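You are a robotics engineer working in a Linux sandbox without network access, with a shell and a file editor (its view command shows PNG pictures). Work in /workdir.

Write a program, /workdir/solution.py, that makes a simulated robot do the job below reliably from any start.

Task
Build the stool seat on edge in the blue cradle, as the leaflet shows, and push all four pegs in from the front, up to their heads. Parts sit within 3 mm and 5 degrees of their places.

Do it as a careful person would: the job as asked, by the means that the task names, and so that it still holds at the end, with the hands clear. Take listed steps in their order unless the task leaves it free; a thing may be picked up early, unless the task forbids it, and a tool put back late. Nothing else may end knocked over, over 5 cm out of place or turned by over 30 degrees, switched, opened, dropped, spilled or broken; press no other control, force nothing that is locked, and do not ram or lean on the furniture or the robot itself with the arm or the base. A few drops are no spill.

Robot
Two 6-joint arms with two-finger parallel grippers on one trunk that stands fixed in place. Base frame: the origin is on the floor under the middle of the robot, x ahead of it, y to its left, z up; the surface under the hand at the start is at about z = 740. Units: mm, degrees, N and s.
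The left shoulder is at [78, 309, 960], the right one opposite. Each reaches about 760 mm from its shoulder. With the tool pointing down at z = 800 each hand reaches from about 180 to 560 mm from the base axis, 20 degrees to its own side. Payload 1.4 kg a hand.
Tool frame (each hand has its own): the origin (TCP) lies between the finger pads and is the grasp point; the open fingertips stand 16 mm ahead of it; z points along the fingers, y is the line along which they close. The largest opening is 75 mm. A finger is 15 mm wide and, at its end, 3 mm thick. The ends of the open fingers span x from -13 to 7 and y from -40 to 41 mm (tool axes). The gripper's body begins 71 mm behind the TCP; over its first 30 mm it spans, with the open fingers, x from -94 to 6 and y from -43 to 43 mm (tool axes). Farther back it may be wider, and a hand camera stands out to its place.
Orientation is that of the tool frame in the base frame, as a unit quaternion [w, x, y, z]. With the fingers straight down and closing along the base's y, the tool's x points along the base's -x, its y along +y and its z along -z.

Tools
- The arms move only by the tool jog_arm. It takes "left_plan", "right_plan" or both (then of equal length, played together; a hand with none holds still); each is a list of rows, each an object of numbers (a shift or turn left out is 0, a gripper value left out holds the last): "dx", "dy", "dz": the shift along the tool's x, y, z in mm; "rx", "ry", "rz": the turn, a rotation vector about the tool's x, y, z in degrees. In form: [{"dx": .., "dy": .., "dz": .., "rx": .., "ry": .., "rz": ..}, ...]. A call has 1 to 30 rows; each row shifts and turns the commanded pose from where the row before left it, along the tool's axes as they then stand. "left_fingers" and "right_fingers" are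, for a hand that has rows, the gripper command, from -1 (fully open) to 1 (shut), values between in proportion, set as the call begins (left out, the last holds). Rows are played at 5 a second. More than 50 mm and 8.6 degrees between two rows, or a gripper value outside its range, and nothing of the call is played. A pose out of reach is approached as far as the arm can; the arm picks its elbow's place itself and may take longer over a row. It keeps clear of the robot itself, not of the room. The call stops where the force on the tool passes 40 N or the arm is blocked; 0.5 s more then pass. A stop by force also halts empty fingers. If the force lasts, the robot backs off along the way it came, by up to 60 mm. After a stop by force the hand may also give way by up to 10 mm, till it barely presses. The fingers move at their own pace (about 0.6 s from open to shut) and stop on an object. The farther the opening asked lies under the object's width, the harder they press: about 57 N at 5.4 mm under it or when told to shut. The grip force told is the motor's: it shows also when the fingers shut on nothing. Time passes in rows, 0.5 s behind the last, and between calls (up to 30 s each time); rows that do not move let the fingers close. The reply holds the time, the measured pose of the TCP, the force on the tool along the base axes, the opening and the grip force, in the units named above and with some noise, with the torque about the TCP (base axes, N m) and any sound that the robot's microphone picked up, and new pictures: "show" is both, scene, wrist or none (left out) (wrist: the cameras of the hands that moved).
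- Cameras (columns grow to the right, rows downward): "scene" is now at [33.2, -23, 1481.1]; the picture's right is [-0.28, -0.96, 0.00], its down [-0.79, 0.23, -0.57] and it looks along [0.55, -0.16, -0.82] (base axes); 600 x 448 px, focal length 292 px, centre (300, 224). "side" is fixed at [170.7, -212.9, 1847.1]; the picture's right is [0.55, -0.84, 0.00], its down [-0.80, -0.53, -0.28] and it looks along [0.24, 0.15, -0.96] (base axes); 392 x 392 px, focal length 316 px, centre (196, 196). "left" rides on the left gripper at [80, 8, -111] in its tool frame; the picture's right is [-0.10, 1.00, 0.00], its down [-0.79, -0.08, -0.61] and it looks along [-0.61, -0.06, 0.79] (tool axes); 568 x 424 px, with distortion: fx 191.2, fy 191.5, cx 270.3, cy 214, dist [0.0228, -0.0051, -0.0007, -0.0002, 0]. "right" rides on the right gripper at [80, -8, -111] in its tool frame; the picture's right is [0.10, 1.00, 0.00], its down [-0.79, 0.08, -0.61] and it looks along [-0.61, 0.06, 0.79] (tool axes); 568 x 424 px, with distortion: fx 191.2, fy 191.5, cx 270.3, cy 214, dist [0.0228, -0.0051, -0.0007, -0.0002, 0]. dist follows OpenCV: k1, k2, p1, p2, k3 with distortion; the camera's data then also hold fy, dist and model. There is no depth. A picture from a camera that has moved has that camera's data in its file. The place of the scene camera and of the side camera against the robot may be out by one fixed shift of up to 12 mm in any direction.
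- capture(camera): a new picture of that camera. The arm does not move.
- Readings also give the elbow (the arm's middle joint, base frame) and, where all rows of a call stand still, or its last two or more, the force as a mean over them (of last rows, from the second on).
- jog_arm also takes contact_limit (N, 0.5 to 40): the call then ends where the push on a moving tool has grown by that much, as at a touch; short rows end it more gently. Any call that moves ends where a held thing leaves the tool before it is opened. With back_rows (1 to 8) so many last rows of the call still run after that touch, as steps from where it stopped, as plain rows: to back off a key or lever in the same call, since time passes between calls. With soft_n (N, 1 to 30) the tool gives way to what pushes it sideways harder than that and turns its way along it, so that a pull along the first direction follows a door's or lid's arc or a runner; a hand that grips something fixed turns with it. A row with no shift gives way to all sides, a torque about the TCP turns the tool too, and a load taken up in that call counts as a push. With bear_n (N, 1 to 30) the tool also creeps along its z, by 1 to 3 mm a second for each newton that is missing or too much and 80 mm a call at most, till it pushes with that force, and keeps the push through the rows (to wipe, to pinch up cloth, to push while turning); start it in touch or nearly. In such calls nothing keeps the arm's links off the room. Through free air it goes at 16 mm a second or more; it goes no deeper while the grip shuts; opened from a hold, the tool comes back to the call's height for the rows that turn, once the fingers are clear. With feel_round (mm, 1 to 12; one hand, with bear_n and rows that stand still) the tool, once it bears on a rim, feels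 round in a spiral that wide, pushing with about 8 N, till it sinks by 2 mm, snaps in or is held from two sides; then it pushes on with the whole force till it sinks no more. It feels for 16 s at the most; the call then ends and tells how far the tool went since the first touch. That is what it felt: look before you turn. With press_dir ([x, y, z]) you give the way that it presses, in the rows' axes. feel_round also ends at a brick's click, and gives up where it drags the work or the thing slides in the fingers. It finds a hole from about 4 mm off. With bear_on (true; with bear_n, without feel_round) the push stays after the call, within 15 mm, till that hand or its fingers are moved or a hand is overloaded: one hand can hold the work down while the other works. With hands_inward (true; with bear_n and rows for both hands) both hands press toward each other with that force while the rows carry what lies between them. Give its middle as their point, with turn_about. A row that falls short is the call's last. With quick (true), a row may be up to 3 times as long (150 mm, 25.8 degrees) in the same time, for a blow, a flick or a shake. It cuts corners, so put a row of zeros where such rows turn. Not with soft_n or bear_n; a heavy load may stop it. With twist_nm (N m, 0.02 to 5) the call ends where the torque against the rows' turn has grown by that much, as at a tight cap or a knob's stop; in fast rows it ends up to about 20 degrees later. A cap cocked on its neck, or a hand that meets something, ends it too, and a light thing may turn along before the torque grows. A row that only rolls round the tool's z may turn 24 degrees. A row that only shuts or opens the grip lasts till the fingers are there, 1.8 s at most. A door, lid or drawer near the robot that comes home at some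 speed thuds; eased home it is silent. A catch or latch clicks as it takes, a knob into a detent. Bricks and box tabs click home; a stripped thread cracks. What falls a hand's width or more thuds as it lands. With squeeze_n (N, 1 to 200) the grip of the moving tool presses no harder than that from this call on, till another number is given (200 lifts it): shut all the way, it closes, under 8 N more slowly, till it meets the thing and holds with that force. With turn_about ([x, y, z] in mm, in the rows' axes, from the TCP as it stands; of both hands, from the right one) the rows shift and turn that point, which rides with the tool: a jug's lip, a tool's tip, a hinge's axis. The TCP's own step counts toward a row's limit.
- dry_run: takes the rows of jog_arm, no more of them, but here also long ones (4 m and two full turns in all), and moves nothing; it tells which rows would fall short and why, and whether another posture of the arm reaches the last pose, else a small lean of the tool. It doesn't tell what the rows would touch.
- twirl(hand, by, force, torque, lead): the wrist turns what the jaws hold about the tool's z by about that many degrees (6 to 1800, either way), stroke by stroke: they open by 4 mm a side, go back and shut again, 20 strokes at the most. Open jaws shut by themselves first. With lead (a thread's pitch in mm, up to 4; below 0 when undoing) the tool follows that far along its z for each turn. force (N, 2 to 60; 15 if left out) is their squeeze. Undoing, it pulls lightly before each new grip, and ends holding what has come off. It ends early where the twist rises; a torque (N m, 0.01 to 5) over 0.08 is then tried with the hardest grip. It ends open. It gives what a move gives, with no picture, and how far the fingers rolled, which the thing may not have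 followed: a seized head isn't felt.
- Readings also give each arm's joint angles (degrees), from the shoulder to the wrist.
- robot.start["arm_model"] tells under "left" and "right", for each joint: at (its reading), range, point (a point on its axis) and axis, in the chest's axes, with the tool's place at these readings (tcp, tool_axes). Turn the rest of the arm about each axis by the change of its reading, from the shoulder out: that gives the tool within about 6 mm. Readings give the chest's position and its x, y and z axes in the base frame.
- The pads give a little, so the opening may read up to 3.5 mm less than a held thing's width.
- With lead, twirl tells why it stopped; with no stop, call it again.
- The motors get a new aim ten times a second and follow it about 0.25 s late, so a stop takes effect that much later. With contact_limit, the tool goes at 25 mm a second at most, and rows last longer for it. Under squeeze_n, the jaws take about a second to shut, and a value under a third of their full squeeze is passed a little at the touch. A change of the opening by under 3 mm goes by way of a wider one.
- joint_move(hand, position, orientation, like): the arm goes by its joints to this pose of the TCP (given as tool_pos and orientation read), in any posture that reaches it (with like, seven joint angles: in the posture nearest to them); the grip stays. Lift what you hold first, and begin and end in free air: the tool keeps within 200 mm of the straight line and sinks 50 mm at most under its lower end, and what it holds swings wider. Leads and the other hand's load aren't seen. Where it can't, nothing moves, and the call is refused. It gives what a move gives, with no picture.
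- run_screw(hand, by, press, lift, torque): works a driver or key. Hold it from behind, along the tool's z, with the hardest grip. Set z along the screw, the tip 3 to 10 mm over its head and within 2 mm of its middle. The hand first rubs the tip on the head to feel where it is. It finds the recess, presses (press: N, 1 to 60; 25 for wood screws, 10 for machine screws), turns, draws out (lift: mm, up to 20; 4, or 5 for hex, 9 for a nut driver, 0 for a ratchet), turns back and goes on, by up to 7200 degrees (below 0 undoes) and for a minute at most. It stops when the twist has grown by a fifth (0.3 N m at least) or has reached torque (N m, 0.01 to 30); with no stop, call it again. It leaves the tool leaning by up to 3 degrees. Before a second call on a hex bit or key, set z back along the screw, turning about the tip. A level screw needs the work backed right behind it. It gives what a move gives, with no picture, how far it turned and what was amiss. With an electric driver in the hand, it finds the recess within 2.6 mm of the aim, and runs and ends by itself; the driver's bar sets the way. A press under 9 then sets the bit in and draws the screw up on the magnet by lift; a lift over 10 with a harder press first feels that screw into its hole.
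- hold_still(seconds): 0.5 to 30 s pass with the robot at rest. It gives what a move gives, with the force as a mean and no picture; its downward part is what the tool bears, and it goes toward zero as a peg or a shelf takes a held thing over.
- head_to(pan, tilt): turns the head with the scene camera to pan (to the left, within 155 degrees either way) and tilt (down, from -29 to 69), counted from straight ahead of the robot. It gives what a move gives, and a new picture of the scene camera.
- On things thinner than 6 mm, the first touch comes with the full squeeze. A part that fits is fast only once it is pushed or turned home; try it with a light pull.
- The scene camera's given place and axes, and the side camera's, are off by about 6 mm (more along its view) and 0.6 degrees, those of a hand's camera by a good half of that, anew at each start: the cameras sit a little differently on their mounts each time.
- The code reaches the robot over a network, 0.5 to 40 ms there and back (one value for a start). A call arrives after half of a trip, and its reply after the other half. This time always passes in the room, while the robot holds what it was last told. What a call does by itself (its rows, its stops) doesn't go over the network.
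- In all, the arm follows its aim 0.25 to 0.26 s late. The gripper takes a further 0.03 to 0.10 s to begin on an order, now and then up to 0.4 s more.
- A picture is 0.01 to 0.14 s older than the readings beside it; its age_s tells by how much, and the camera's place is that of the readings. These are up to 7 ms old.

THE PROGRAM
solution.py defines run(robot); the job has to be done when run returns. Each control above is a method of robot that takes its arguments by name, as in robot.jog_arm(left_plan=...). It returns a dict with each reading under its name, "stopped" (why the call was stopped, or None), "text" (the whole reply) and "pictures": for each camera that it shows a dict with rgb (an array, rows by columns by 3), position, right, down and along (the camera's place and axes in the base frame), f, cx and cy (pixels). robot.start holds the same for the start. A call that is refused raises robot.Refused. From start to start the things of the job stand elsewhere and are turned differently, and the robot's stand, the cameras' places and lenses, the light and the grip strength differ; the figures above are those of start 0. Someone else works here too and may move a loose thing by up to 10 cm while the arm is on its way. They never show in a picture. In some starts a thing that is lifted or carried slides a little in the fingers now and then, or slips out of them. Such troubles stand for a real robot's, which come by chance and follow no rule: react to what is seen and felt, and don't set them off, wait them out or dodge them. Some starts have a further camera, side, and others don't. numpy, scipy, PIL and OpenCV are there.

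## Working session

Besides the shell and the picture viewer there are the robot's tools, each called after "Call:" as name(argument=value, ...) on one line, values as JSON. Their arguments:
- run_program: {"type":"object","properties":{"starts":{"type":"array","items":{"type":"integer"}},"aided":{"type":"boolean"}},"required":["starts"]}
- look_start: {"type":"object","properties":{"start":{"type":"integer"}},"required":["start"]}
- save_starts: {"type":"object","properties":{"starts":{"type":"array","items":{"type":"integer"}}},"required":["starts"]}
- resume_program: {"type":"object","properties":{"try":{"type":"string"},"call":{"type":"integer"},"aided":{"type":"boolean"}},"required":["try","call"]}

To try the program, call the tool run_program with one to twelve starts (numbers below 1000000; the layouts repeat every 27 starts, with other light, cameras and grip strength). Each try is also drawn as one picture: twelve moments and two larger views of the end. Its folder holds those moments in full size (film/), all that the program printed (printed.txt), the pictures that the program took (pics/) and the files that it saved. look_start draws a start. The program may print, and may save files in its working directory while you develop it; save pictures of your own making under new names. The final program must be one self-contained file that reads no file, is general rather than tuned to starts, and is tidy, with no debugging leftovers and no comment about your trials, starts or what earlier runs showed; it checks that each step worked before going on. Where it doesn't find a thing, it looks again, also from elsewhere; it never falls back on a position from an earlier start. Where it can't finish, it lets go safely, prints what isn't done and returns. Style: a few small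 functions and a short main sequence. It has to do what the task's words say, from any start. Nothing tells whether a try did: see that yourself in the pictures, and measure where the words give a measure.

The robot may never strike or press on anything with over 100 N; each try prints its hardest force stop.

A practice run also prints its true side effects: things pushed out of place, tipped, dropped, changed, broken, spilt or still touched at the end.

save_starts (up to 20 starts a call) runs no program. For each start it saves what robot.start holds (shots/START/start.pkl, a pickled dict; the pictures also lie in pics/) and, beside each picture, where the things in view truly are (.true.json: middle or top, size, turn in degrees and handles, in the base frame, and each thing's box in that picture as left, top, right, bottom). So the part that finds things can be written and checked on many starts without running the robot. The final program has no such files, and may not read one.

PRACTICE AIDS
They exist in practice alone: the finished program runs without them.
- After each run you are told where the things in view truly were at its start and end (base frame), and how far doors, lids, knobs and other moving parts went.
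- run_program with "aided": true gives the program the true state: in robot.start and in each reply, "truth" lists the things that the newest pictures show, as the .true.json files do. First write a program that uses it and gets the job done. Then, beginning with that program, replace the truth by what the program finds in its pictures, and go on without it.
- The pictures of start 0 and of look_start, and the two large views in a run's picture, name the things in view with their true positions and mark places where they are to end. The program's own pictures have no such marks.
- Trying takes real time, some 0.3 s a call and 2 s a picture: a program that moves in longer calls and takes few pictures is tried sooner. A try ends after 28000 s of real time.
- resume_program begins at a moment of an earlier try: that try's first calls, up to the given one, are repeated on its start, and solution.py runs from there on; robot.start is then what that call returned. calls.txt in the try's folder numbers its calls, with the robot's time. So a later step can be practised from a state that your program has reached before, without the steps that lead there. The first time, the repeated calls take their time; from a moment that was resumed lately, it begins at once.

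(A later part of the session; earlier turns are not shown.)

```bash
cd /workdir && ls && wc -l src/*.py dev/*.py
```

```text
dev
pics
runs
shots
solution.py
src
src_v1
start0
tmp
    71 src/a_geometry.py
    96 src/b_shapes.py
   161 src/c_tracker.py
   240 src/d_arm.py
   183 src/e_bench.py
   118 src/f_finding.py
   123 src/g_grasps.py
   259 src/h_steps.py
   211 src/i_joining.py
    30 dev/base0.py
    19 dev/base1.py
    30 dev/base2.py
     8 dev/build.py
    59 dev/dbg.py
    18 dev/fake.py
    27 dev/geo0.py
    27 dev/kin0.py
  1462 dev/lib.py
    28 dev/replay.py
   131 dev/trk.py
   130 dev/vis0.py
    14 dev/x1.py
    13 dev/x2.py
    22 dev/x3.py
    11 dev/x4.py
    15 dev/x5.py
    14 dev/x6.py
    15 dev/x7.py
     8 dev/x8.py
    21 dev/x9.py
  3564 total
```

```bash
cd /workdir && cat src/a_geometry.py src/b_shapes.py src/c_tracker.py
```

```text
"""Builds the stool seat on edge in the cradle: rail, three slats, top rail, four pegs.

Every part is found and tracked by fitting the edges of its model to the camera pictures. The
arms are soft and their readings inexact, so each arm is calibrated on the cradle as it works,
and every part is lined up by sight before it is pushed home. Units: mm, degrees, N.
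"""
import contextlib
import functools
import itertools

import cv2
import numpy as np
from numpy.linalg import inv, norm, solve
from scipy.ndimage import gaussian_filter
from scipy.spatial import ConvexHull, cKDTree
from scipy.spatial.transform import Rotation

RNG = np.random.default_rng(0)
EYE = np.eye(4)
UP = np.array([0., 0., 1.])
SIDES = (-1, 1)


class Setback(Exception):
    """A step did not work out; the job goes on from what the cameras then show."""


# ---------------------------------------------------------------- poses

def pose(position=(0, 0, 0), axes=EYE[:3, :3]):
    T = np.eye(4)
    T[:3, :3], T[:3, 3] = axes, position
    return T


def twist(v):
    """The pose of a shift v[:3] and a rotation vector v[3:]."""
    return pose(v[:3], cv2.Rodrigues(np.radians(np.array(v[3:], float)))[0])


def untwist(T):
    return np.r_[T[:3, 3], Rotation.from_matrix(T[:3, :3]).as_rotvec(degrees=True)]


def shift(x=0, y=0, z=0):
    return pose((x, y, z))


def turn(x=0, y=0, z=0):
    return twist((0, 0, 0, x, y, z))


def apply(T, points):
    return np.asarray(points, float) @ T[:3, :3].T + T[:3, 3]


def adjoint(T):
    """Turns small twists in the frame T into twists in the frame that T is given in."""
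    A = np.zeros((6, 6))
    A[:3, :3] = A[3:, 3:] = T[:3, :3]
    A[:3, 3:] = np.radians(np.cross(T[:3, 3], T[:3, :3].T).T)
    return A


def spread(*sigmas):
    """The covariance of a twist, from six deviations or one for shifts and one for turns."""
    return np.diag(np.repeat(np.square(sigmas, dtype=float), 6 // len(sigmas)))


def box(x0, x1, y0, y1, z0, z1):
    return list(itertools.product((x0, x1), (y0, y1), (z0, z1)))


# ---------------------------------------------------------------- models of the things

class Shape:
    """Convex solids and flat marks, with points sampled along their edges."""

    def __init__(self, solids, marks=(), spacing=2.5):
        solids = [np.array(corners, float) for corners in solids]
        self.bounds = [(v.min(0), v.max(0)) for v in solids]
        self.hulls, edges = [], []
        for v in solids:
            planes = ConvexHull(v).equations
            planes = planes[np.unique(planes.round(4) + 0., axis=0, return_index=True)[1]]
            on = np.abs(v @ planes[:, :3].T + planes[:, 3]) < 1e-3
            self.hulls.append(planes)
            edges += [(v[i], v[j], planes[on[i] & on[j]]) for i in range(len(v)) for j in range(i)
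                      if (on[i] & on[j]).sum() == 2]
        for line, normal in marks:
            line, plane = np.array(line, float), np.r_[normal, -np.dot(normal, line[0])]
            edges += [(a, b, np.array([plane, plane])) for a, b in zip(line, line[1:])]
        samples = [(a + (b - a) * (k + .5) / n, (b - a) / n, faces, number)
                   for number, (a, b, faces) in enumerate(edges)
                   for n in [int(norm(b - a) / spacing)] for k in range(n)]
        self.points, self.steps, self.faces, self.edge = map(np.array, zip(*samples))
        self.size = norm(self.points, axis=1).max()
        bend = (self.faces[:, 0, :3] * self.faces[:, 1, :3]).sum(1)
        self.blunt = (bend > .5) & (bend < .9999)

    @property
    def core(self):
        """Some points well inside the main solid."""
        low, high = self.bounds[0]
        return (low + high) / 2 + (high - low) * np.array(list(itertools.product((-.3, .3), (-.4, -.15, .15, .4), (-.3, .3))))

    def holds(self, points):
        return np.any([(points @ planes[:, :3].T + planes[:, 3] < 0).all(1) for planes in self.hulls], 0)

    def hides(self, eye, points):
        """Which of the points the solids hide from the eye."""
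        result = np.zeros(len(points), bool)
        for planes in self.hulls:
            rate = (points - eye) @ planes[:, :3].T + 1e-9
            t = -(planes[:, :3] @ eye + planes[:, 3] + .3) / rate
            result |= np.where(rate < 0, t, 0).max(1) < np.where(rate > 0, t, 1).min(1).clip(None, 1)
        return result


def opening(axis, level, centre, half):
    """The rim of a rectangular hole in the face that lies at that level along the axis."""
    rim = np.array([(-1, -1), (1, -1), (1, 1), (-1, 1), (-1, -1)]) * half + centre
    return np.insert(rim.astype(float), axis, level, axis=1), np.sign(level) * np.eye(3)[axis]


def tapered(axis, *sections):
    """The corners of a bar along the axis; a section is its level and two half widths."""
    return [np.insert(np.array([a * u, b * v], float), axis, level)
            for level, u, v in sections for a in SIDES for b in SIDES]


def cradle_solids():
    solids = [box(-70.3, 66.8, -140, 140, 3.4, 20.1), box(-23.8, 28.3, -135, 135, 20.1, 33.2)]
    for s in SIDES:
        solids.append([(x, s * y, z) for y in (40.4, 110.8) for x, z in
                       ((12.9, 33.2), (23.2, 33.2), (23.2, 60), (15.9, 60), (12.9, 57))])
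        solids.append([(x, s * y, z) for x in (-19.6, 19.8) for y, z in
                       ((116.2, 33.2), (133.6, 33.2), (133.6, 50), (120.3, 50), (116.2, 47))])
        solids.append([(x, s * y, z) for y in (98.4, 114.7) for x, z in
                       ((-13, 33.2), (-23.1, 33.2), (-23.1, 41), (-15.1, 41), (-13, 39))])
    return solids


# In the cradle's axes: x from the front to the back, y along the rails, z up.
PITCH = 72
CRADLE = Shape(cradle_solids(), spacing=3)
RAIL = Shape([box(-12, 12, -115, 115, -15, 15)],
             [opening(2, 15 * s, (0, y), (4.25, 15.25)) for s in SIDES for y in (-PITCH, 0, PITCH)]
             + [opening(0, 12 * s, (y, 0), (3.4, 3.4)) for s in SIDES for y in (-PITCH, PITCH)], 2)
SLAT_SOLIDS = [box(-6.8, 6.8, -26.8, 26.8, -79.5, 79.5),
               *(tapered(2, (79.5 * s, 4, 15), (106 * s, 4, 15), (109 * s, 2.25, 13.25)) for s in SIDES)]
SLAT_HOLES = [opening(0, 4 * s, (0, z), (3.65, 3.65)) for s in SIDES for z in (-95, 95)]
SOCKET_SOLID = box(-21, 21, -32, 32, -110, -81)
SLAT, SOCKET = Shape(SLAT_SOLIDS, SLAT_HOLES, 1.5), Shape([SOCKET_SOLID])
STORED_SLAT = Shape([*SLAT_SOLIDS[::2], SOCKET_SOLID], SLAT_HOLES[1::2])
PEG = Shape([box(-22.5, -.7, -6.55, 6.55, -6.55, 6.55), tapered(0, (-.7, 3, 3), (19.5, 3, 3), (22.5, 1.5, 1.5))],
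            spacing=1)
FLIPS = [EYE, turn(x=180), turn(y=180), turn(z=180)]
SYMMETRIES = {RAIL: FLIPS, SLAT: FLIPS, PEG: [turn(x=a) for a in (0, 90, 180, 270)]}

# In the tool's axes; a finger's y counts from its pad.
FINGER_OUTLINE = np.array([(-62, 3.7, -40), (-6.5, -.5, 14), (6.9, .2, 16), (4, 5.1, 13),
                           (4, 6.35, -2), (3, 13.2, -18), (2, 25.8, -45)])
FINGER_SECTIONS = np.array([(16, -12, 7, 3), (-2, -26, 6, 6.5), (-45, -66, 3, 26), (-68, -86, 2, 31)])
FINGERS = [Shape([[(x, s * y, z) for z, x0, x1, thick in FINGER_SECTIONS for x in (x0, x1) for y in (0, thick)]],
                 spacing=20) for s in SIDES]
PALM = Shape([box(-94, 6, -45, 45, -101, -62), box(-76, -12, -32, 32, -170, -101)], spacing=20)


# ---------------------------------------------------------------- fitting models to pictures

def sharpened(image):
    """The picture, crisped up as far as it takes to give all cameras about the same sharpness."""
    def slopes(picture, blur):
        return np.hypot(*np.gradient(cv2.GaussianBlur(picture.mean(2), (0, 0), blur)))

    detail, broad, fine = image - cv2.GaussianBlur(image, (0, 0), 1.3), slopes(image, 2), slopes(image, .5)
    edges = (broad > np.percentile(broad, 95)) & (fine >= .9 * cv2.dilate(fine, np.ones((3, 3))))
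    return (image + float(np.clip(2.4 * (2.8 - np.median(fine[edges] / broad[edges])), 0, 2.5)) * detail).clip(0)


class View:
    """A picture, its camera's pose T and the bodies that are known to block its sight."""

    def __init__(self, picture):
        self.image = sharpened(picture['rgb'].astype(np.float32) / 255)
        self.raw = picture['rgb']  #dbg
        axes = np.column_stack([picture[key] for key in ('right', 'down', 'along')])
        self.T = pose(picture['position'], Rotation.from_matrix(axes).as_matrix())
        self.focal = np.array([picture['f'], picture.get('fy', picture['f'])])
        self.centre = np.array([picture['cx'], picture['cy']])
        self.distortion = picture.get('dist', [0] * 5)
        self.blockers, self.sightings = [], None

    def project(self, points):
        p = apply(inv(self.T), points)
        depth = np.maximum(p[..., 2], 1e-3)
        x, y = p[..., 0] / depth, p[..., 1] / depth
        k1, k2, p1, p2, k3 = self.distortion
        r = np.minimum(x * x + y * y, 4.5)
        g = 1 + r * (k1 + r * (k2 + r * k3))
        return np.stack([x * g + 2 * p1 * x * y + p2 * (r + 2 * x * x),
                         y * g + 2 * p2 * x * y + p1 * (r + 2 * y * y)], -1) * self.focal + self.centre

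    def rays(self, pixels):
        flat = ((pixels - self.centre) / self.focal)[:, None]
        flat = cv2.undistortPoints(flat, np.eye(3), np.array(self.distortion, float))[:, 0]
        return np.c_[flat, np.ones(len(flat))] @ self.T[:3, :3].T

    def grain(self):
        """Per pixel a complex number: twice the direction of the edge there, and up to 1 for its clearness."""
        smooth = cv2.GaussianBlur(self.image, (0, 0), .7)
        down, right = np.gradient(smooth - .5 * smooth.mean(2, keepdims=True), axis=(0, 1))
        field = gaussian_filter(((down - 1j * right) ** 2).sum(2) / (smooth.mean(2) + .05) ** 2, .9)
        return field / (np.abs(field) + .002)

    def tint(self):
        """Per pixel the logarithms of red over green, of green over blue, and of green."""
        return np.log(cv2.GaussianBlur(self.image, (0, 0), 1) + .002) @ [[1, 0, 0], [-1, 1, 1], [0, -1, 0]]

    def at(self, field, pixels):
        column, row = np.moveaxis(np.rint(pixels * self.frames(pixels)[..., None]).astype(int), -1, 0)
        return field[row, column]

    def frames(self, pixels):
        return ((pixels > 3) & (pixels < np.array(self.image.shape[1::-1]) - 4)).all(-1)


def hidden(eye, points, bodies):
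    """Which of the points the bodies hide from the eye."""
    result = np.zeros(len(points), bool)
    for shape, T in bodies:
        back = inv(T)
        result[~result] = shape.hides(apply(back, eye), apply(back, points[~result]))
    return result


def outline(view, bodies, others):
    """The bodies' visible edge points, with their pixels, normals in the picture and weights."""
    eye, found = view.T[:3, 3], []
    for number, (shape, T) in enumerate(bodies):
        facing = shape.faces @ np.r_[apply(inv(T), eye), 1] > 0
        keep = facing.any(1) & ~(facing.all(1) & shape.blunt)
        found.append((apply(T, shape.points[keep]), shape.steps[keep] @ T[:3, :3].T, shape.edge[keep] + 1000 * number))
    points, steps, edge = map(np.concatenate, zip(*found))
    seen = view.frames(view.project(points))
    seen[seen] = ~hidden(eye, points[seen], [*bodies, *others, *view.blockers])
    points, steps, edge = points[seen], steps[seen], edge[seen]
    pixels = view.project(points)
    along = view.project(points + steps / 2) - view.project(points - steps / 2)
    length = norm(along, axis=1) + 1e-9
    normals, weights = along[:, ::-1] * [-1, 1] / length[:, None], np.minimum(length / 3, 1.3)
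    a, b = cKDTree(pixels).query_pairs(4, output_type='ndarray').T
    blurred = ((edge[a] != edge[b]) & (np.abs((normals[a] * normals[b]).sum(1)) > .8)
               & (np.abs(((pixels[a] - pixels[b]) * normals[a]).sum(1)) < 2.2))
    weights[np.r_[a[blurred], b[blurred]]] *= .25
    return points, pixels, normals, weights


def nearest_edges(view, pixels, normals, reach):
    """For each half-pixel offset along each normal: the nearest edge in the picture and its strength."""
    offsets = np.arange(-reach - 1.5, reach + 1.6, .5)
    profile = 0
    for aside in (-1.2, 0, 1.2):
        spots = (pixels + aside * normals[:, ::-1] * [-1, 1])[:, None] + offsets[:, None] * normals[:, None]
        profile += cv2.remap(view.image, spots.astype(np.float32), None, cv2.INTER_CUBIC,
                             borderMode=cv2.BORDER_REPLICATE) / 3
    change = profile[:, 4:] - profile[:, :-4]
    slope = norm(change - .5 * change.mean(2, keepdims=True), axis=2)
    a, b, c, offsets = slope[:, :-2], slope[:, 1:-1], slope[:, 2:], offsets[3:-3]
    contrast = 14.3 * b / (profile[:, 3:-3].mean(2) + .05)
    peak = (b >= a) & (b > c) & (contrast > .3)
    place = np.where(peak, offsets + .25 * (a - c) / np.minimum(a - 2 * b + c, -1e-9), 1e3)
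    strength = np.where(peak, contrast ** 2 / (contrast ** 2 + 1), 0)
    rows, index = np.arange(len(pixels))[:, None], np.arange(len(offsets))
    below = np.maximum.accumulate(np.where(peak, index, 0), 1)
    above = np.minimum.accumulate(np.where(peak, index, index[-1])[:, ::-1], 1)[:, ::-1]
    pull = [strength[rows, i] / (1 + (place[rows, i] - offsets) ** 2) for i in (below, above)]
    best = np.where(pull[0] > pull[1], below, above)
    return place[rows, best], strength[rows, best]


class Fit:
    """The motion that lays bodies on their edges in a view, given its covariance in some frame.

    move: that motion, in the world; twist and cov: the same in the frame, and what is left unsure;
    weight: how much edge should be visible; quality: the share of it that was found.
    """

    def __init__(self, view, bodies, frame, cov, others=(), guesses=200, start=0):
        basis, u = np.linalg.cholesky(cov), np.zeros(6) + start
        self.quality, self.weight, information = 0, 0, np.eye(6)
        for count, scale in ((guesses, 1), (guesses // 5 + 1, .25), (1, 0), (1, 0)):
            move = frame @ twist(basis @ u) @ inv(frame)
            points, pixels, normals, weights = outline(view, [(s, move @ T) for s, T in bodies], others)
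            if len(points) < 8:
                break
            self.weight = weights.sum()
            if count > 1 and len(points) > 400:
                some = RNG.choice(len(points), 400, replace=False)
                points, pixels, normals, weights = points[some], pixels[some], normals[some], weights[some]
            nudged = [view.project(points + .01 * (b[:3] + np.cross(np.radians(b[3:]), points)))
                      for b in (adjoint(shift(*(move @ frame)[:3, 3] - frame[:3, 3]) @ frame) @ basis).T]
            J = 100 * ((np.array(nudged) - pixels) * normals).sum(2).T
            tries = RNG.normal(size=(count, 6)) * scale * (np.arange(count) > 0)[:, None]
            reach = int(np.clip(4 + 2.5 * scale * np.percentile(norm(J, axis=1), 80), 4, 45))
            u, self.quality, information = descend(u, tries, J, weights, *nearest_edges(view, pixels, normals, reach))
        self.twist, self.cov = basis @ u, basis @ inv(information) @ basis.T
        self.move = frame @ twist(self.twist) @ inv(frame)
        self.found = self.weight > 8 and self.quality > .5


def descend(u, tries, J, weights, place, strength):
    """Robust least squares from many starting points at once; gives the best of them."""
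    rows, middle = np.arange(len(J)), place.shape[1] // 2
    JJ = (J[:, :, None] * J[:, None]).reshape(len(J), -1)
    for width in (4, 3, 2.5, 2, 1.5, 1.2, 1, .8, .8) if len(tries) > 1 else (.8, .7, .6, .6):
        offsets = tries @ J.T
        i = np.clip(np.rint(2 * offsets) + middle, 0, 2 * middle).astype(int)
        miss = place[rows, i] - offsets
        match = weights * strength[rows, i] / (1 + (miss / width) ** 2)
        w = match / (width ** 2 + miss ** 2)
        information = (w @ JJ).reshape(-1, 6, 6) + np.eye(6)
        tries = tries + solve(information, ((w * miss) @ J - tries - u)[..., None])[..., 0]
    best = np.argmax(match.sum(1) - .5 * ((tries + u) ** 2).sum(1))
    return u + tries[best], match[best].sum() / weights.sum(), information[best]
```

```bash
cd /workdir && cat src/d_arm.py src/e_bench.py
```

```text
# ---------------------------------------------------------------- the arms

OPEN, EMPTY = 75, 6  # the widest opening, and one that is narrower than any part
DRAG = np.array([.45, 1.8, 1., 1.5, 1.05, .9])  # how far each joint trails its aim, to begin with
RUN_UP = .8  # a joint stops repeatably only after this much travel in one direction

# An arm's errors: per joint an offset, a backlash, a sag and a passing error; a shift of its base;
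# a twist of its tool.
OFFSET, BACKLASH, SAG, PASSING, BASE, TOOL = (slice(a, b) for a, b in
                                              ((0, 6), (6, 12), (12, 18), (18, 24), (24, 27), (27, 33)))
ERROR_SIZES = np.r_[[1.5, 2, 2, 2.5, 2, 3], [.25] * 6, [.7] * 6, [.1, .12, .12, .25, .25, .25], [8] * 3, [1] * 3, [.4] * 3]


def finger_points():
    points = []
    for z in (16, 11, 5, -2, -10, -20, -31, -43, -55, -68):
        x0, x1, thick = (np.interp(-z, -FINGER_SECTIONS[:, 0], column) for column in FINGER_SECTIONS.T[1:])
        points += [(x, y, z) for x in np.linspace(x0, x1, int((x1 - x0) / 11) + 2) for y in (0, thick)]
    return np.array(points)


# The hand as balls (x, y, z, radius): palm, motor and the camera's rod.
FINGER_POINTS = finger_points()
HAND_BALLS = np.array([(x, y, -86, 18) for x in (-80, -56, -32, -8) for y in (-30, -10, 10, 30)]
                      + [(-44, 0, -120, 35), (-44, 0, -155, 38), (10, 0, -130, 14), (35, 0, -130, 14),
                         (60, 0, -125, 14)])


def hand_bodies(T, width):
    return [(PALM, T), *((finger, T @ shift(y=s * width / 2)) for s, finger in zip(SIDES, FINGERS))]


def with_radius(points, radius):
    return np.c_[points, np.full(len(points), radius)]


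def eased(path):
    """The path without its first point, and slowing down at its end."""
    path = list(path)
    for k in range(2):
        if np.abs(path[-1] - path[-2]).max() > .6:
            path.insert(-1, .3 * path[-2] + .7 * path[-1])
    return path[1:]


class Arm:
    """One arm. Joint angles q and poses are true ones, as far as its errors have been learned."""

    def __init__(self, robot, name):
        self.robot, self.name = robot, name
        start, model = robot.start, robot.start['arm_model'][name]
        chest = pose(start['chest position'], Rotation.from_matrix(np.transpose(start['chest axes'])).as_matrix())
        self.used = np.diff(model['range'])[:, 0] > 0
        self.zero, self.limits, pivots, axes = (np.array(model[key])[self.used] for key in ('at', 'range', 'point', 'axis'))
        self.pivots, self.axes = apply(chest, pivots), axes @ chest[:3, :3].T / norm(axes, axis=1)[:, None]
        self.screws = np.zeros((6, 4, 4))
        self.screws[:, :3, :3] = np.cross(np.eye(3), self.axes[:, None])
        self.screws[:, :3, 3] = np.cross(self.pivots, self.axes)
        self.rest = chest @ pose(model['tcp'], Rotation.from_matrix(np.transpose(model['tool_axes'])).as_matrix())
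        self.errors, self.cov = np.zeros(len(ERROR_SIZES)), np.diag(ERROR_SIZES ** 2)
        self.side, self.bias, self.drag = np.zeros(6), np.zeros(6), DRAG.copy()
        self.read(start)
        self.aim = self.reading.copy()
        self.mount = inv(self.chain(self.reading)[0]) @ View(start['pictures'][name]).T
        self.held, self.grip, self.grip_cov = None, EYE, None  # the part in the hand, and its pose in the tool's axes
        self.way_out = None  # the shift that takes the hand clear of what it works on

    def chain(self, q):
        """The tool's pose, the joints' pivots, and the tool's twist (own axes) per degree of each joint."""
        angles = np.radians(q - self.zero)[:, None, None]
        turns = EYE + np.sin(angles) * self.screws + (1 - np.cos(angles)) * (self.screws @ self.screws)
        links = np.array(list(itertools.accumulate(turns, np.matmul)))
        T = links[-1] @ self.rest
        pivots = (links[:, :3, :3] @ self.pivots[..., None])[..., 0] + links[:, :3, 3]
        axes = (links[:, :3, :3] @ self.axes[..., None])[..., 0] @ T[:3, :3]
        return T, pivots, np.hstack([np.radians(np.cross(axes, (T[:3, 3] - pivots) @ T[:3, :3])), axes]).T

    def invert(self, goal, q):
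        """The joint angles nearest to q for that pose of the bare chain, and by how much they miss it."""
        scale = np.array([1, 1, 1, 3, 3, 3])
        for _ in range(25):
            T, _, J = self.chain(q)
            step = inv(T) @ goal
            miss = np.r_[step[:3, 3], np.degrees(cv2.Rodrigues(step[:3, :3])[0][:, 0])] * scale
            J = J * scale[:, None]
            change = solve(J.T @ J + .01 * np.eye(6), J.T @ miss)
            before, q = q, np.clip(q + change / max(1, np.abs(change).max() / 25), *self.limits.T)
            if np.abs(q - before).max() < 1e-3:
                break
        return q, norm(miss)

    def read(self, reply):
        w, *xyz = reply[self.name + '_orientation']
        T = pose(reply[self.name + '_tool_pos'], Rotation.from_quat([*xyz, w]).as_matrix())
        self.reading = self.invert(T, np.array(reply[self.name + '_joint angles'])[self.used])[0]
        self.width = reply[self.name + '_width']

    def error_terms(self, q):
        """The matrix that turns the error parameters into errors of the joint angles."""
        T, _, J = self.chain(q)
        load = T[2, :3] @ (J[:3] + np.radians(np.cross(J[3:].T, [-40, 0, -90])).T) / 5
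        return np.hstack([np.eye(6), np.diag(self.side), np.diag(load), np.eye(6), np.zeros((6, 9))])

    @property
    def q(self):
        return self.reading + self.error_terms(self.reading) @ self.errors

    def place(self, q):
        return shift(*self.errors[BASE]) @ self.chain(q)[0] @ twist(self.errors[TOOL])

    @property
    def T(self):
        return self.place(self.q)

    def reach(self, T, near=None):
        """The joint angles for a pose of the tool, or None where it is out of reach."""
        goal = shift(*-self.errors[BASE]) @ T @ inv(twist(self.errors[TOOL]))
        if near is None:
            wrist, rest = (apply(P, (-44, 0, -170)) - self.pivots[0] for P in (goal, self.rest))
            swing = np.degrees(np.arctan2(wrist[1], wrist[0]) - np.arctan2(rest[1], rest[0]))
            near = np.r_[self.zero[0] + swing * self.axes[0, 2], 20, 80, 20, 90, 0]
        q, miss = self.invert(goal, near)
        return q if miss < .3 and self.leeway(q) > 0 else None

    def leeway(self, q):
        """How far the joints are from the ends of their useful ranges."""
        return min((q - self.limits[:, 0]).min(), (self.limits[:, 1] - q).min()) - 2.5

    def sensitivity(self):
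        """The tool's twist per unit of each error parameter."""
        T, _, J = self.chain(self.q)
        H = J @ self.error_terms(self.reading)
        H[:3, BASE], H[:, TOOL] = T[:3, :3].T, np.eye(6)
        return H

    def doubt(self):
        H = self.sensitivity()
        return H @ self.cov @ H.T

    def calibrate(self, fit):
        """Takes in a fit of fixed things that was made in the tool's frame with self.doubt()."""
        doubt = self.doubt()
        gain = self.cov @ self.sensitivity().T @ inv(doubt)
        self.errors += gain @ untwist(inv(twist(fit.twist)))
        self.cov -= gain @ (doubt - fit.cov) @ gain.T

    def forget(self, share):
        """Lets the passing errors fade by that share."""
        keep = np.ones(len(self.errors))
        keep[PASSING] = 1 - share
        self.errors *= keep
        self.cov = self.cov * keep * keep[:, None] + np.diag((1 - keep ** 2) * ERROR_SIZES ** 2)

    def hand_balls(self, width, T, fine=False):
        """The hand at pose T as balls (x, y, z, radius)."""
        points = np.vstack([(FINGER_POINTS + (0, width / 2, 0)) * (1, s, 1) for s in SIDES])
        fingers = with_radius(points, 0) if fine else with_radius(points[::5], 6)
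        balls = np.vstack([fingers, HAND_BALLS, [*self.mount[:3, 3] + (3, 0, -6), 20]])
        return np.c_[apply(T, balls[:, :3]), balls[:, 3]]

    def balls(self, q, width=None, load=True, fine=False):
        """The arm from the elbow on, its hand and its load as balls."""
        T, pivots = self.place(q), self.chain(q)[1] + self.errors[BASE]
        balls = [self.hand_balls(self.width if width is None else width, T, fine),
                 with_radius(np.vstack([np.linspace(pivots[2], pivots[3], 6), pivots[4]]), 48)]
        if load and self.held:
            balls.append(with_radius(apply(T @ self.grip, self.held.shape.points[::5 if fine else 20]), 0))
        return np.vstack(balls)

    def play(self, aims, **options):
        """Sends the motors through these joint aims."""
        poses, rows = [self.chain(self.aim)[0]], []
        for a, b in zip([self.aim, *aims], aims):
            step = untwist(inv(poses[-1]) @ self.chain(b)[0])
            count = int(max(norm(step[:3]) / 45, norm(step[3:]) / 7.5)) + 1
            poses += [self.chain(q)[0] for q in np.linspace(a, b, count + 1)[1:]]
        for a, b in zip(poses, poses[1:]):
            rows.append(dict(zip(('dx', 'dy', 'dz', 'rx', 'ry', 'rz'), untwist(inv(a) @ b).tolist())))
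        for first in range(0, len(rows), 30):
            reply = self.robot.jog_arm(**{self.name + '_plan': rows[first:first + 30]}, **options)
            self.read(reply)
            if reply['stopped'] or any('out of reach' in key for key in reply):
                self.aim, self.bias, self.side = self.reading.copy(), np.zeros(6), np.zeros(6)
                raise Setback(f"the {self.name} arm stopped: {reply['stopped'] or 'out of reach'}")
        self.aim = aims[-1]
        if self.held and self.width < EMPTY:
            raise Setback(f'the {self.name} hand has lost its part')

    def follow(self, path, free=True):
        """Moves through true joint angles, leading each joint by its drag. In free air that is learned."""
        aims, last, run = [], self.q, np.zeros(6)
        path = eased([last, *path])
        for q in path:
            side = np.where(np.abs(q - last) > .05, np.sign(q - last), self.side)
            run = np.where(side == self.side, run, 0) + np.abs(q - last)
            self.side, last = side, q
            aims.append(q - self.error_terms(q) @ self.errors + self.bias + side * self.drag)
        travel = np.abs(path[-1] - self.q).max()
        self.play(aims + aims[-1:])
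        jlog(self, path, run, free)  #dbg
        if free:
            surprise = np.clip(self.aim - self.reading - self.bias - self.side * self.drag, -1.5, 1.5) * (run > .6)
            self.bias += .45 * surprise
            self.drag += .2 * surprise * self.side
        self.forget(min(1, (.15 if free else .6) + travel / 20))

    def line(self, goal, step=12):
        """The joint path that takes the tool straight to the goal."""
        start, path = self.T, [self.q]
        change = untwist(inv(start) @ goal)
        count = int(max(norm(change[:3]) / step, norm(change[3:]) / 4)) + 1
        for k in range(count):
            path.append(self.reach(start @ twist(change * (k + 1) / count), path[-1]))
            if path[-1] is None:
                raise Setback(f'the {self.name} hand does not reach far enough')
        return path[1:]

    def leave(self):
        """Takes the hand clear of what it works on, as far as it reaches."""
        offset, self.way_out = self.way_out, None
        for share in (1, .7, .4) if offset is not None else ():
            goal = shift(*share * offset) @ self.T
            if self.reach(goal, self.q) is not None:
                return self.follow(self.line(goal, 6), free=False)

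    def settle(self, goal, way, back=8):
        """Stops exactly at the goal, each joint arriving as it would go on along the way."""
        start = self.line(shift(*-back * way) @ goal)
        end = self.reach(goal, start[-1])
        if end is None:
            raise Setback(f'the {self.name} hand does not reach far enough')
        step = end - start[-1]
        side = np.where((np.abs(step) > .1) | (self.side == 0), np.copysign(1, step), self.side)
        run_up = np.linspace(end - side * np.maximum(np.abs(step), RUN_UP), end, 5)
        self.follow([*start[:-1], run_up[0], run_up[0], *run_up])

    def fingers(self, width):
        self.play([self.aim] * 4, **{self.name + '_fingers': float(np.clip(1 - 2 * width / OPEN, -1, 1))})


# ---------------------------------------------------------------- the stool

class Joint:
    """Where a part goes in the cradle, what it goes into, which way, how deep, and its leading points."""

    def __init__(self, name, shape, place, hosts, axis, depth, tips):
        self.name, self.shape, self.T, self.hosts = name, shape, shift(*place), hosts
        self.axis, self.depth, self.tips = np.array(axis, float), depth, np.array(tips, float)


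HOME = 1.5  # a part that has less far to go than this is home
RAIL_TIPS = [(0, -PITCH - 15, -15), (0, PITCH + 15, -15)]
BOTTOM = Joint('bottom rail', RAIL, (0, 0, 48.5), [], -UP, 27, RAIL_TIPS)
SLATS = [Joint(f'{name} slat', SLAT, (0, y, 143.5), [BOTTOM], -UP, 29, [(0, -15, -109), (0, 15, -109)])
         for name, y in (('middle', 0), ('right', -PITCH), ('left', PITCH))]
TOP = Joint('top rail', RAIL, (0, 0, 238.5), SLATS, -UP, 29, RAIL_TIPS)
PEGS = [Joint(f'{name} peg of the {hosts[0].name}', PEG, hosts[0].T[:3, 3] + (-11.3, y, 0), hosts, (1, 0, 0), 23.2, [(22.5, 0, 0)])
        for hosts in ([BOTTOM], [TOP, *SLATS]) for name, y in (('right', -PITCH), ('left', PITCH))]
JOINTS = [BOTTOM, *SLATS, TOP, *PEGS]


# ---------------------------------------------------------------- what stands on the bench

BOARD = 9  # the parts boards' height over the table


class Part:
    """A thing with its pose T in the world, and the covariance of that pose along the world's axes."""

    def __init__(self, shape, T, cov=None):
        self.shape, self.T, self.cov = shape, T, cov


class Bench:
    """The robot and all that is known of its workplace."""

    def __init__(self, robot):
        self.robot = robot
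        self.arms = [Arm(robot, name) for name in ('left', 'right')]
        self.cradle, self.loose, self.sockets = None, [], []
        self.built = {}  # for each joint that holds its part: how far that still has to go in
        self.surveyed, self.setbacks = False, 0
        self.sway = EYE  # how the work has moved in the cradle

    def other(self, arm):
        return self.arms[arm is self.arms[0]]

    def seat(self, joint):
        return self.sway @ self.cradle.T @ joint.T

    def way(self, joint):
        return self.seat(joint)[:3, :3] @ joint.axis

    def offset(self, joint, T):
        """How far a part at T still has to go in, and how far its leading points are off to the side."""
        off = apply(inv(self.seat(joint)) @ T, joint.tips) - joint.tips
        togo = -off @ joint.axis
        return togo.max(), np.abs(off + togo[:, None] * joint.axis).max()

    def bodies(self, things):
        return [(thing.shape, self.seat(thing) if thing in JOINTS else thing.T) for thing in things]

    def standing(self, *but):
        """The bodies of all things that stand on the bench."""
        return self.bodies(thing for thing in [self.cradle, *self.built, *self.loose, *self.sockets] if thing not in but)

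    def loads(self):
        return [(arm.held.shape, arm.T @ arm.grip) for arm in self.arms if arm.held]

    def needs(self, shape):
        return any(joint.shape is shape and joint not in self.built for joint in JOINTS)

    def missing(self, shape):
        """How many parts of a shape are not accounted for."""
        known = [*self.built, *self.loose, *(arm.held for arm in self.arms if arm.held)]
        return sum(joint.shape is shape for joint in JOINTS) - sum(thing.shape is shape for thing in known)

    def hands(self):
        return [body for arm in self.arms for body in hand_bodies(arm.T, arm.width)]

    def fit(self, view, things, frame, cov):
        """Fits some of the things, moved as one, to a view; from many starts if they may be far off."""
        starts = [0, *RNG.normal(size=(min(80, int(np.trace(cov[:3, :3]) / 15)), 6))] if self.cradle in things else [0]
        bodies, others = self.bodies(things), self.standing(*things) + self.loads()
        fit = max((Fit(view, bodies, frame, cov, others, start=start) for start in starts), key=lambda fit: fit.quality)
        note(view, 'fixed' if self.cradle in things else 'near' if things[0] in JOINTS else 'part', fit, [(s, fit.move @ T) for s, T in self.bodies(things)], self.standing(*things) + self.loads())  #dbg
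        return fit

    def view(self, arm, steady=True):
        """A new picture from a hand's camera. The arm is calibrated on the cradle, and on the work if that is steady."""
        reply = self.robot.jog_arm(**{arm.name + '_plan': [{}]}, show='wrist')
        arm.read(reply)
        view = View(reply['pictures'][arm.name])
        view.arm = arm  #dbg
        view.T, view.blockers = arm.T @ arm.mount, self.hands()
        fit = self.fit(view, [self.cradle, *(self.built if steady else ())], arm.T, arm.doubt())
        if fit.weight > 40 and fit.quality > (.5 if arm.errors.any() else .73):
            arm.calibrate(fit)
        view.T, view.blockers = arm.T @ arm.mount, self.hands()
        return view

    def refit(self, view, part):
        """Updates a part's pose from a view, if it shows there about where it is expected."""
        frame, doubt = shift(*part.T[:3, 3]), part.cov + spread(1, .4)
        depth = np.r_[(view.T - frame)[:3, 3], 0, 0, 0] * .8 / part.shape.size  # apparent size is a poor measure of it
        total = doubt + np.outer(depth, depth)
        fit, gain = self.fit(view, [part], frame, total), doubt @ inv(total)
        if fit.found:
            part.T = frame @ twist(gain @ fit.twist) @ inv(frame) @ part.T
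            part.cov = doubt - gain @ (total - fit.cov) @ gain.T
        return fit.found


class Room:
    """The obstacles for one arm at one moment."""

    def __init__(self, bench, arm, more=(), floor=BOARD, but=(), alone=False, slack=0):
        self.arm, self.cradle = arm, bench.cradle.T
        blocks = [(T, bounds) for shape, T in [*bench.standing(*but), *more] for bounds in shape.bounds]
        blocks += [(self.cradle, [(-2000, -2000, -500), (2000, 2000, floor)]),  # the table
                   (self.cradle, [(175, -230, 0), (900, 230, 290)]),  # the leaflet
                   (self.cradle, [(340, -2000, 0), (900, 2000, 2000)]),  # the wall
                   (EYE, [(-200, -400, 840), (140, 400, 930)]), (EYE, [(-200, -90, 840), (70, 90, 1600)])]  # the trunk
        self.frames = np.array([inv(T @ shift(*np.mean(bounds, 0))) for T, bounds in blocks])
        self.halves = np.array([np.ptp(bounds, axis=0) / 2 - slack for _, bounds in blocks])
        other = bench.other(arm)
        self.balls = None if alone else other.balls(other.q, load=other.held not in but)

    def gap(self, balls):
        """The least distance of the balls from the things."""
        local = np.abs(self.frames[:, :3, :3] @ balls[:, :3].T + self.frames[:, :3, 3:]) - self.halves[..., None]
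        return (norm(local.clip(0), axis=1) + local.max(1).clip(None, 0) - balls[:, 3]).min()

    def clearance(self, q, width=None, load=True):
        gap = self.gap(self.arm.balls(q, width, load, fine=True))
        if self.balls is None:
            return gap
        balls = self.arm.balls(q, width, load)
        apart = norm(balls[:, None, :3] - self.balls[:, :3], axis=2) - balls[:, 3:] - self.balls[:, 3]
        return min(gap, apart.min() - 10)

    def steps(self, a, b, length):
        ends = [self.arm.place(q)[:3, 3] for q in (a, (a + b) / 2, b)]
        count = int(max(norm(np.diff(ends, axis=0), axis=1).sum() / length, np.abs(b - a).max() * 6 / length)) + 1
        return np.linspace(a, b, count + 1)[1:]

    def route(self, goal, margin=25):
        """A free joint path to the goal; it may be tighter than the margin only near its ends."""
        start = self.arm.q
        ends = [(self.arm.place(q)[:3, 3], self.clearance(q) - 2) for q in (start, goal)]

        def free(a, b):
            for q in RNG.permutation(self.steps(a, b, 18)):
                here = self.arm.place(q)[:3, 3]
                if self.clearance(q) < min(margin, *(gap + .2 * norm(here - end) for end, gap in ends)):
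                    return False
            return True

        if free(start, goal):
            return self.steps(start, goal, 35)
        trees = [[[start]], [[goal]]]
        for attempt in range(600):
            via = start + (goal - start) * RNG.random() + RNG.normal(size=6) * min(40, 8 + attempt / 4) - (0, 8, 0, 0, 0, 0)
            if self.arm.leeway(via) < 0 or self.clearance(via) < margin:
                continue
            legs = [next((path + [via] for path in tree[:1] + sorted(tree[1:], key=lambda p: norm(p[-1] - via))[:2]
                          if free(path[-1], via)), None) for tree in trees]
            if all(legs):
                path = legs[0] + legs[1][-2::-1]
                return np.vstack([self.steps(a, b, 35) for a, b in zip(path, path[1:])])
            for tree, leg in zip(trees, legs):
                tree += [leg] if leg else []
        raise Setback(f'no free way for the {self.arm.name} hand')


def travel(bench, arm, goal):
    """Takes the tool to a pose, round all obstacles."""
    q = arm.reach(goal)
    if q is None:
        raise Setback(f'the {arm.name} hand does not reach far enough')
    arm.follow(Room(bench, arm).route(q))
```

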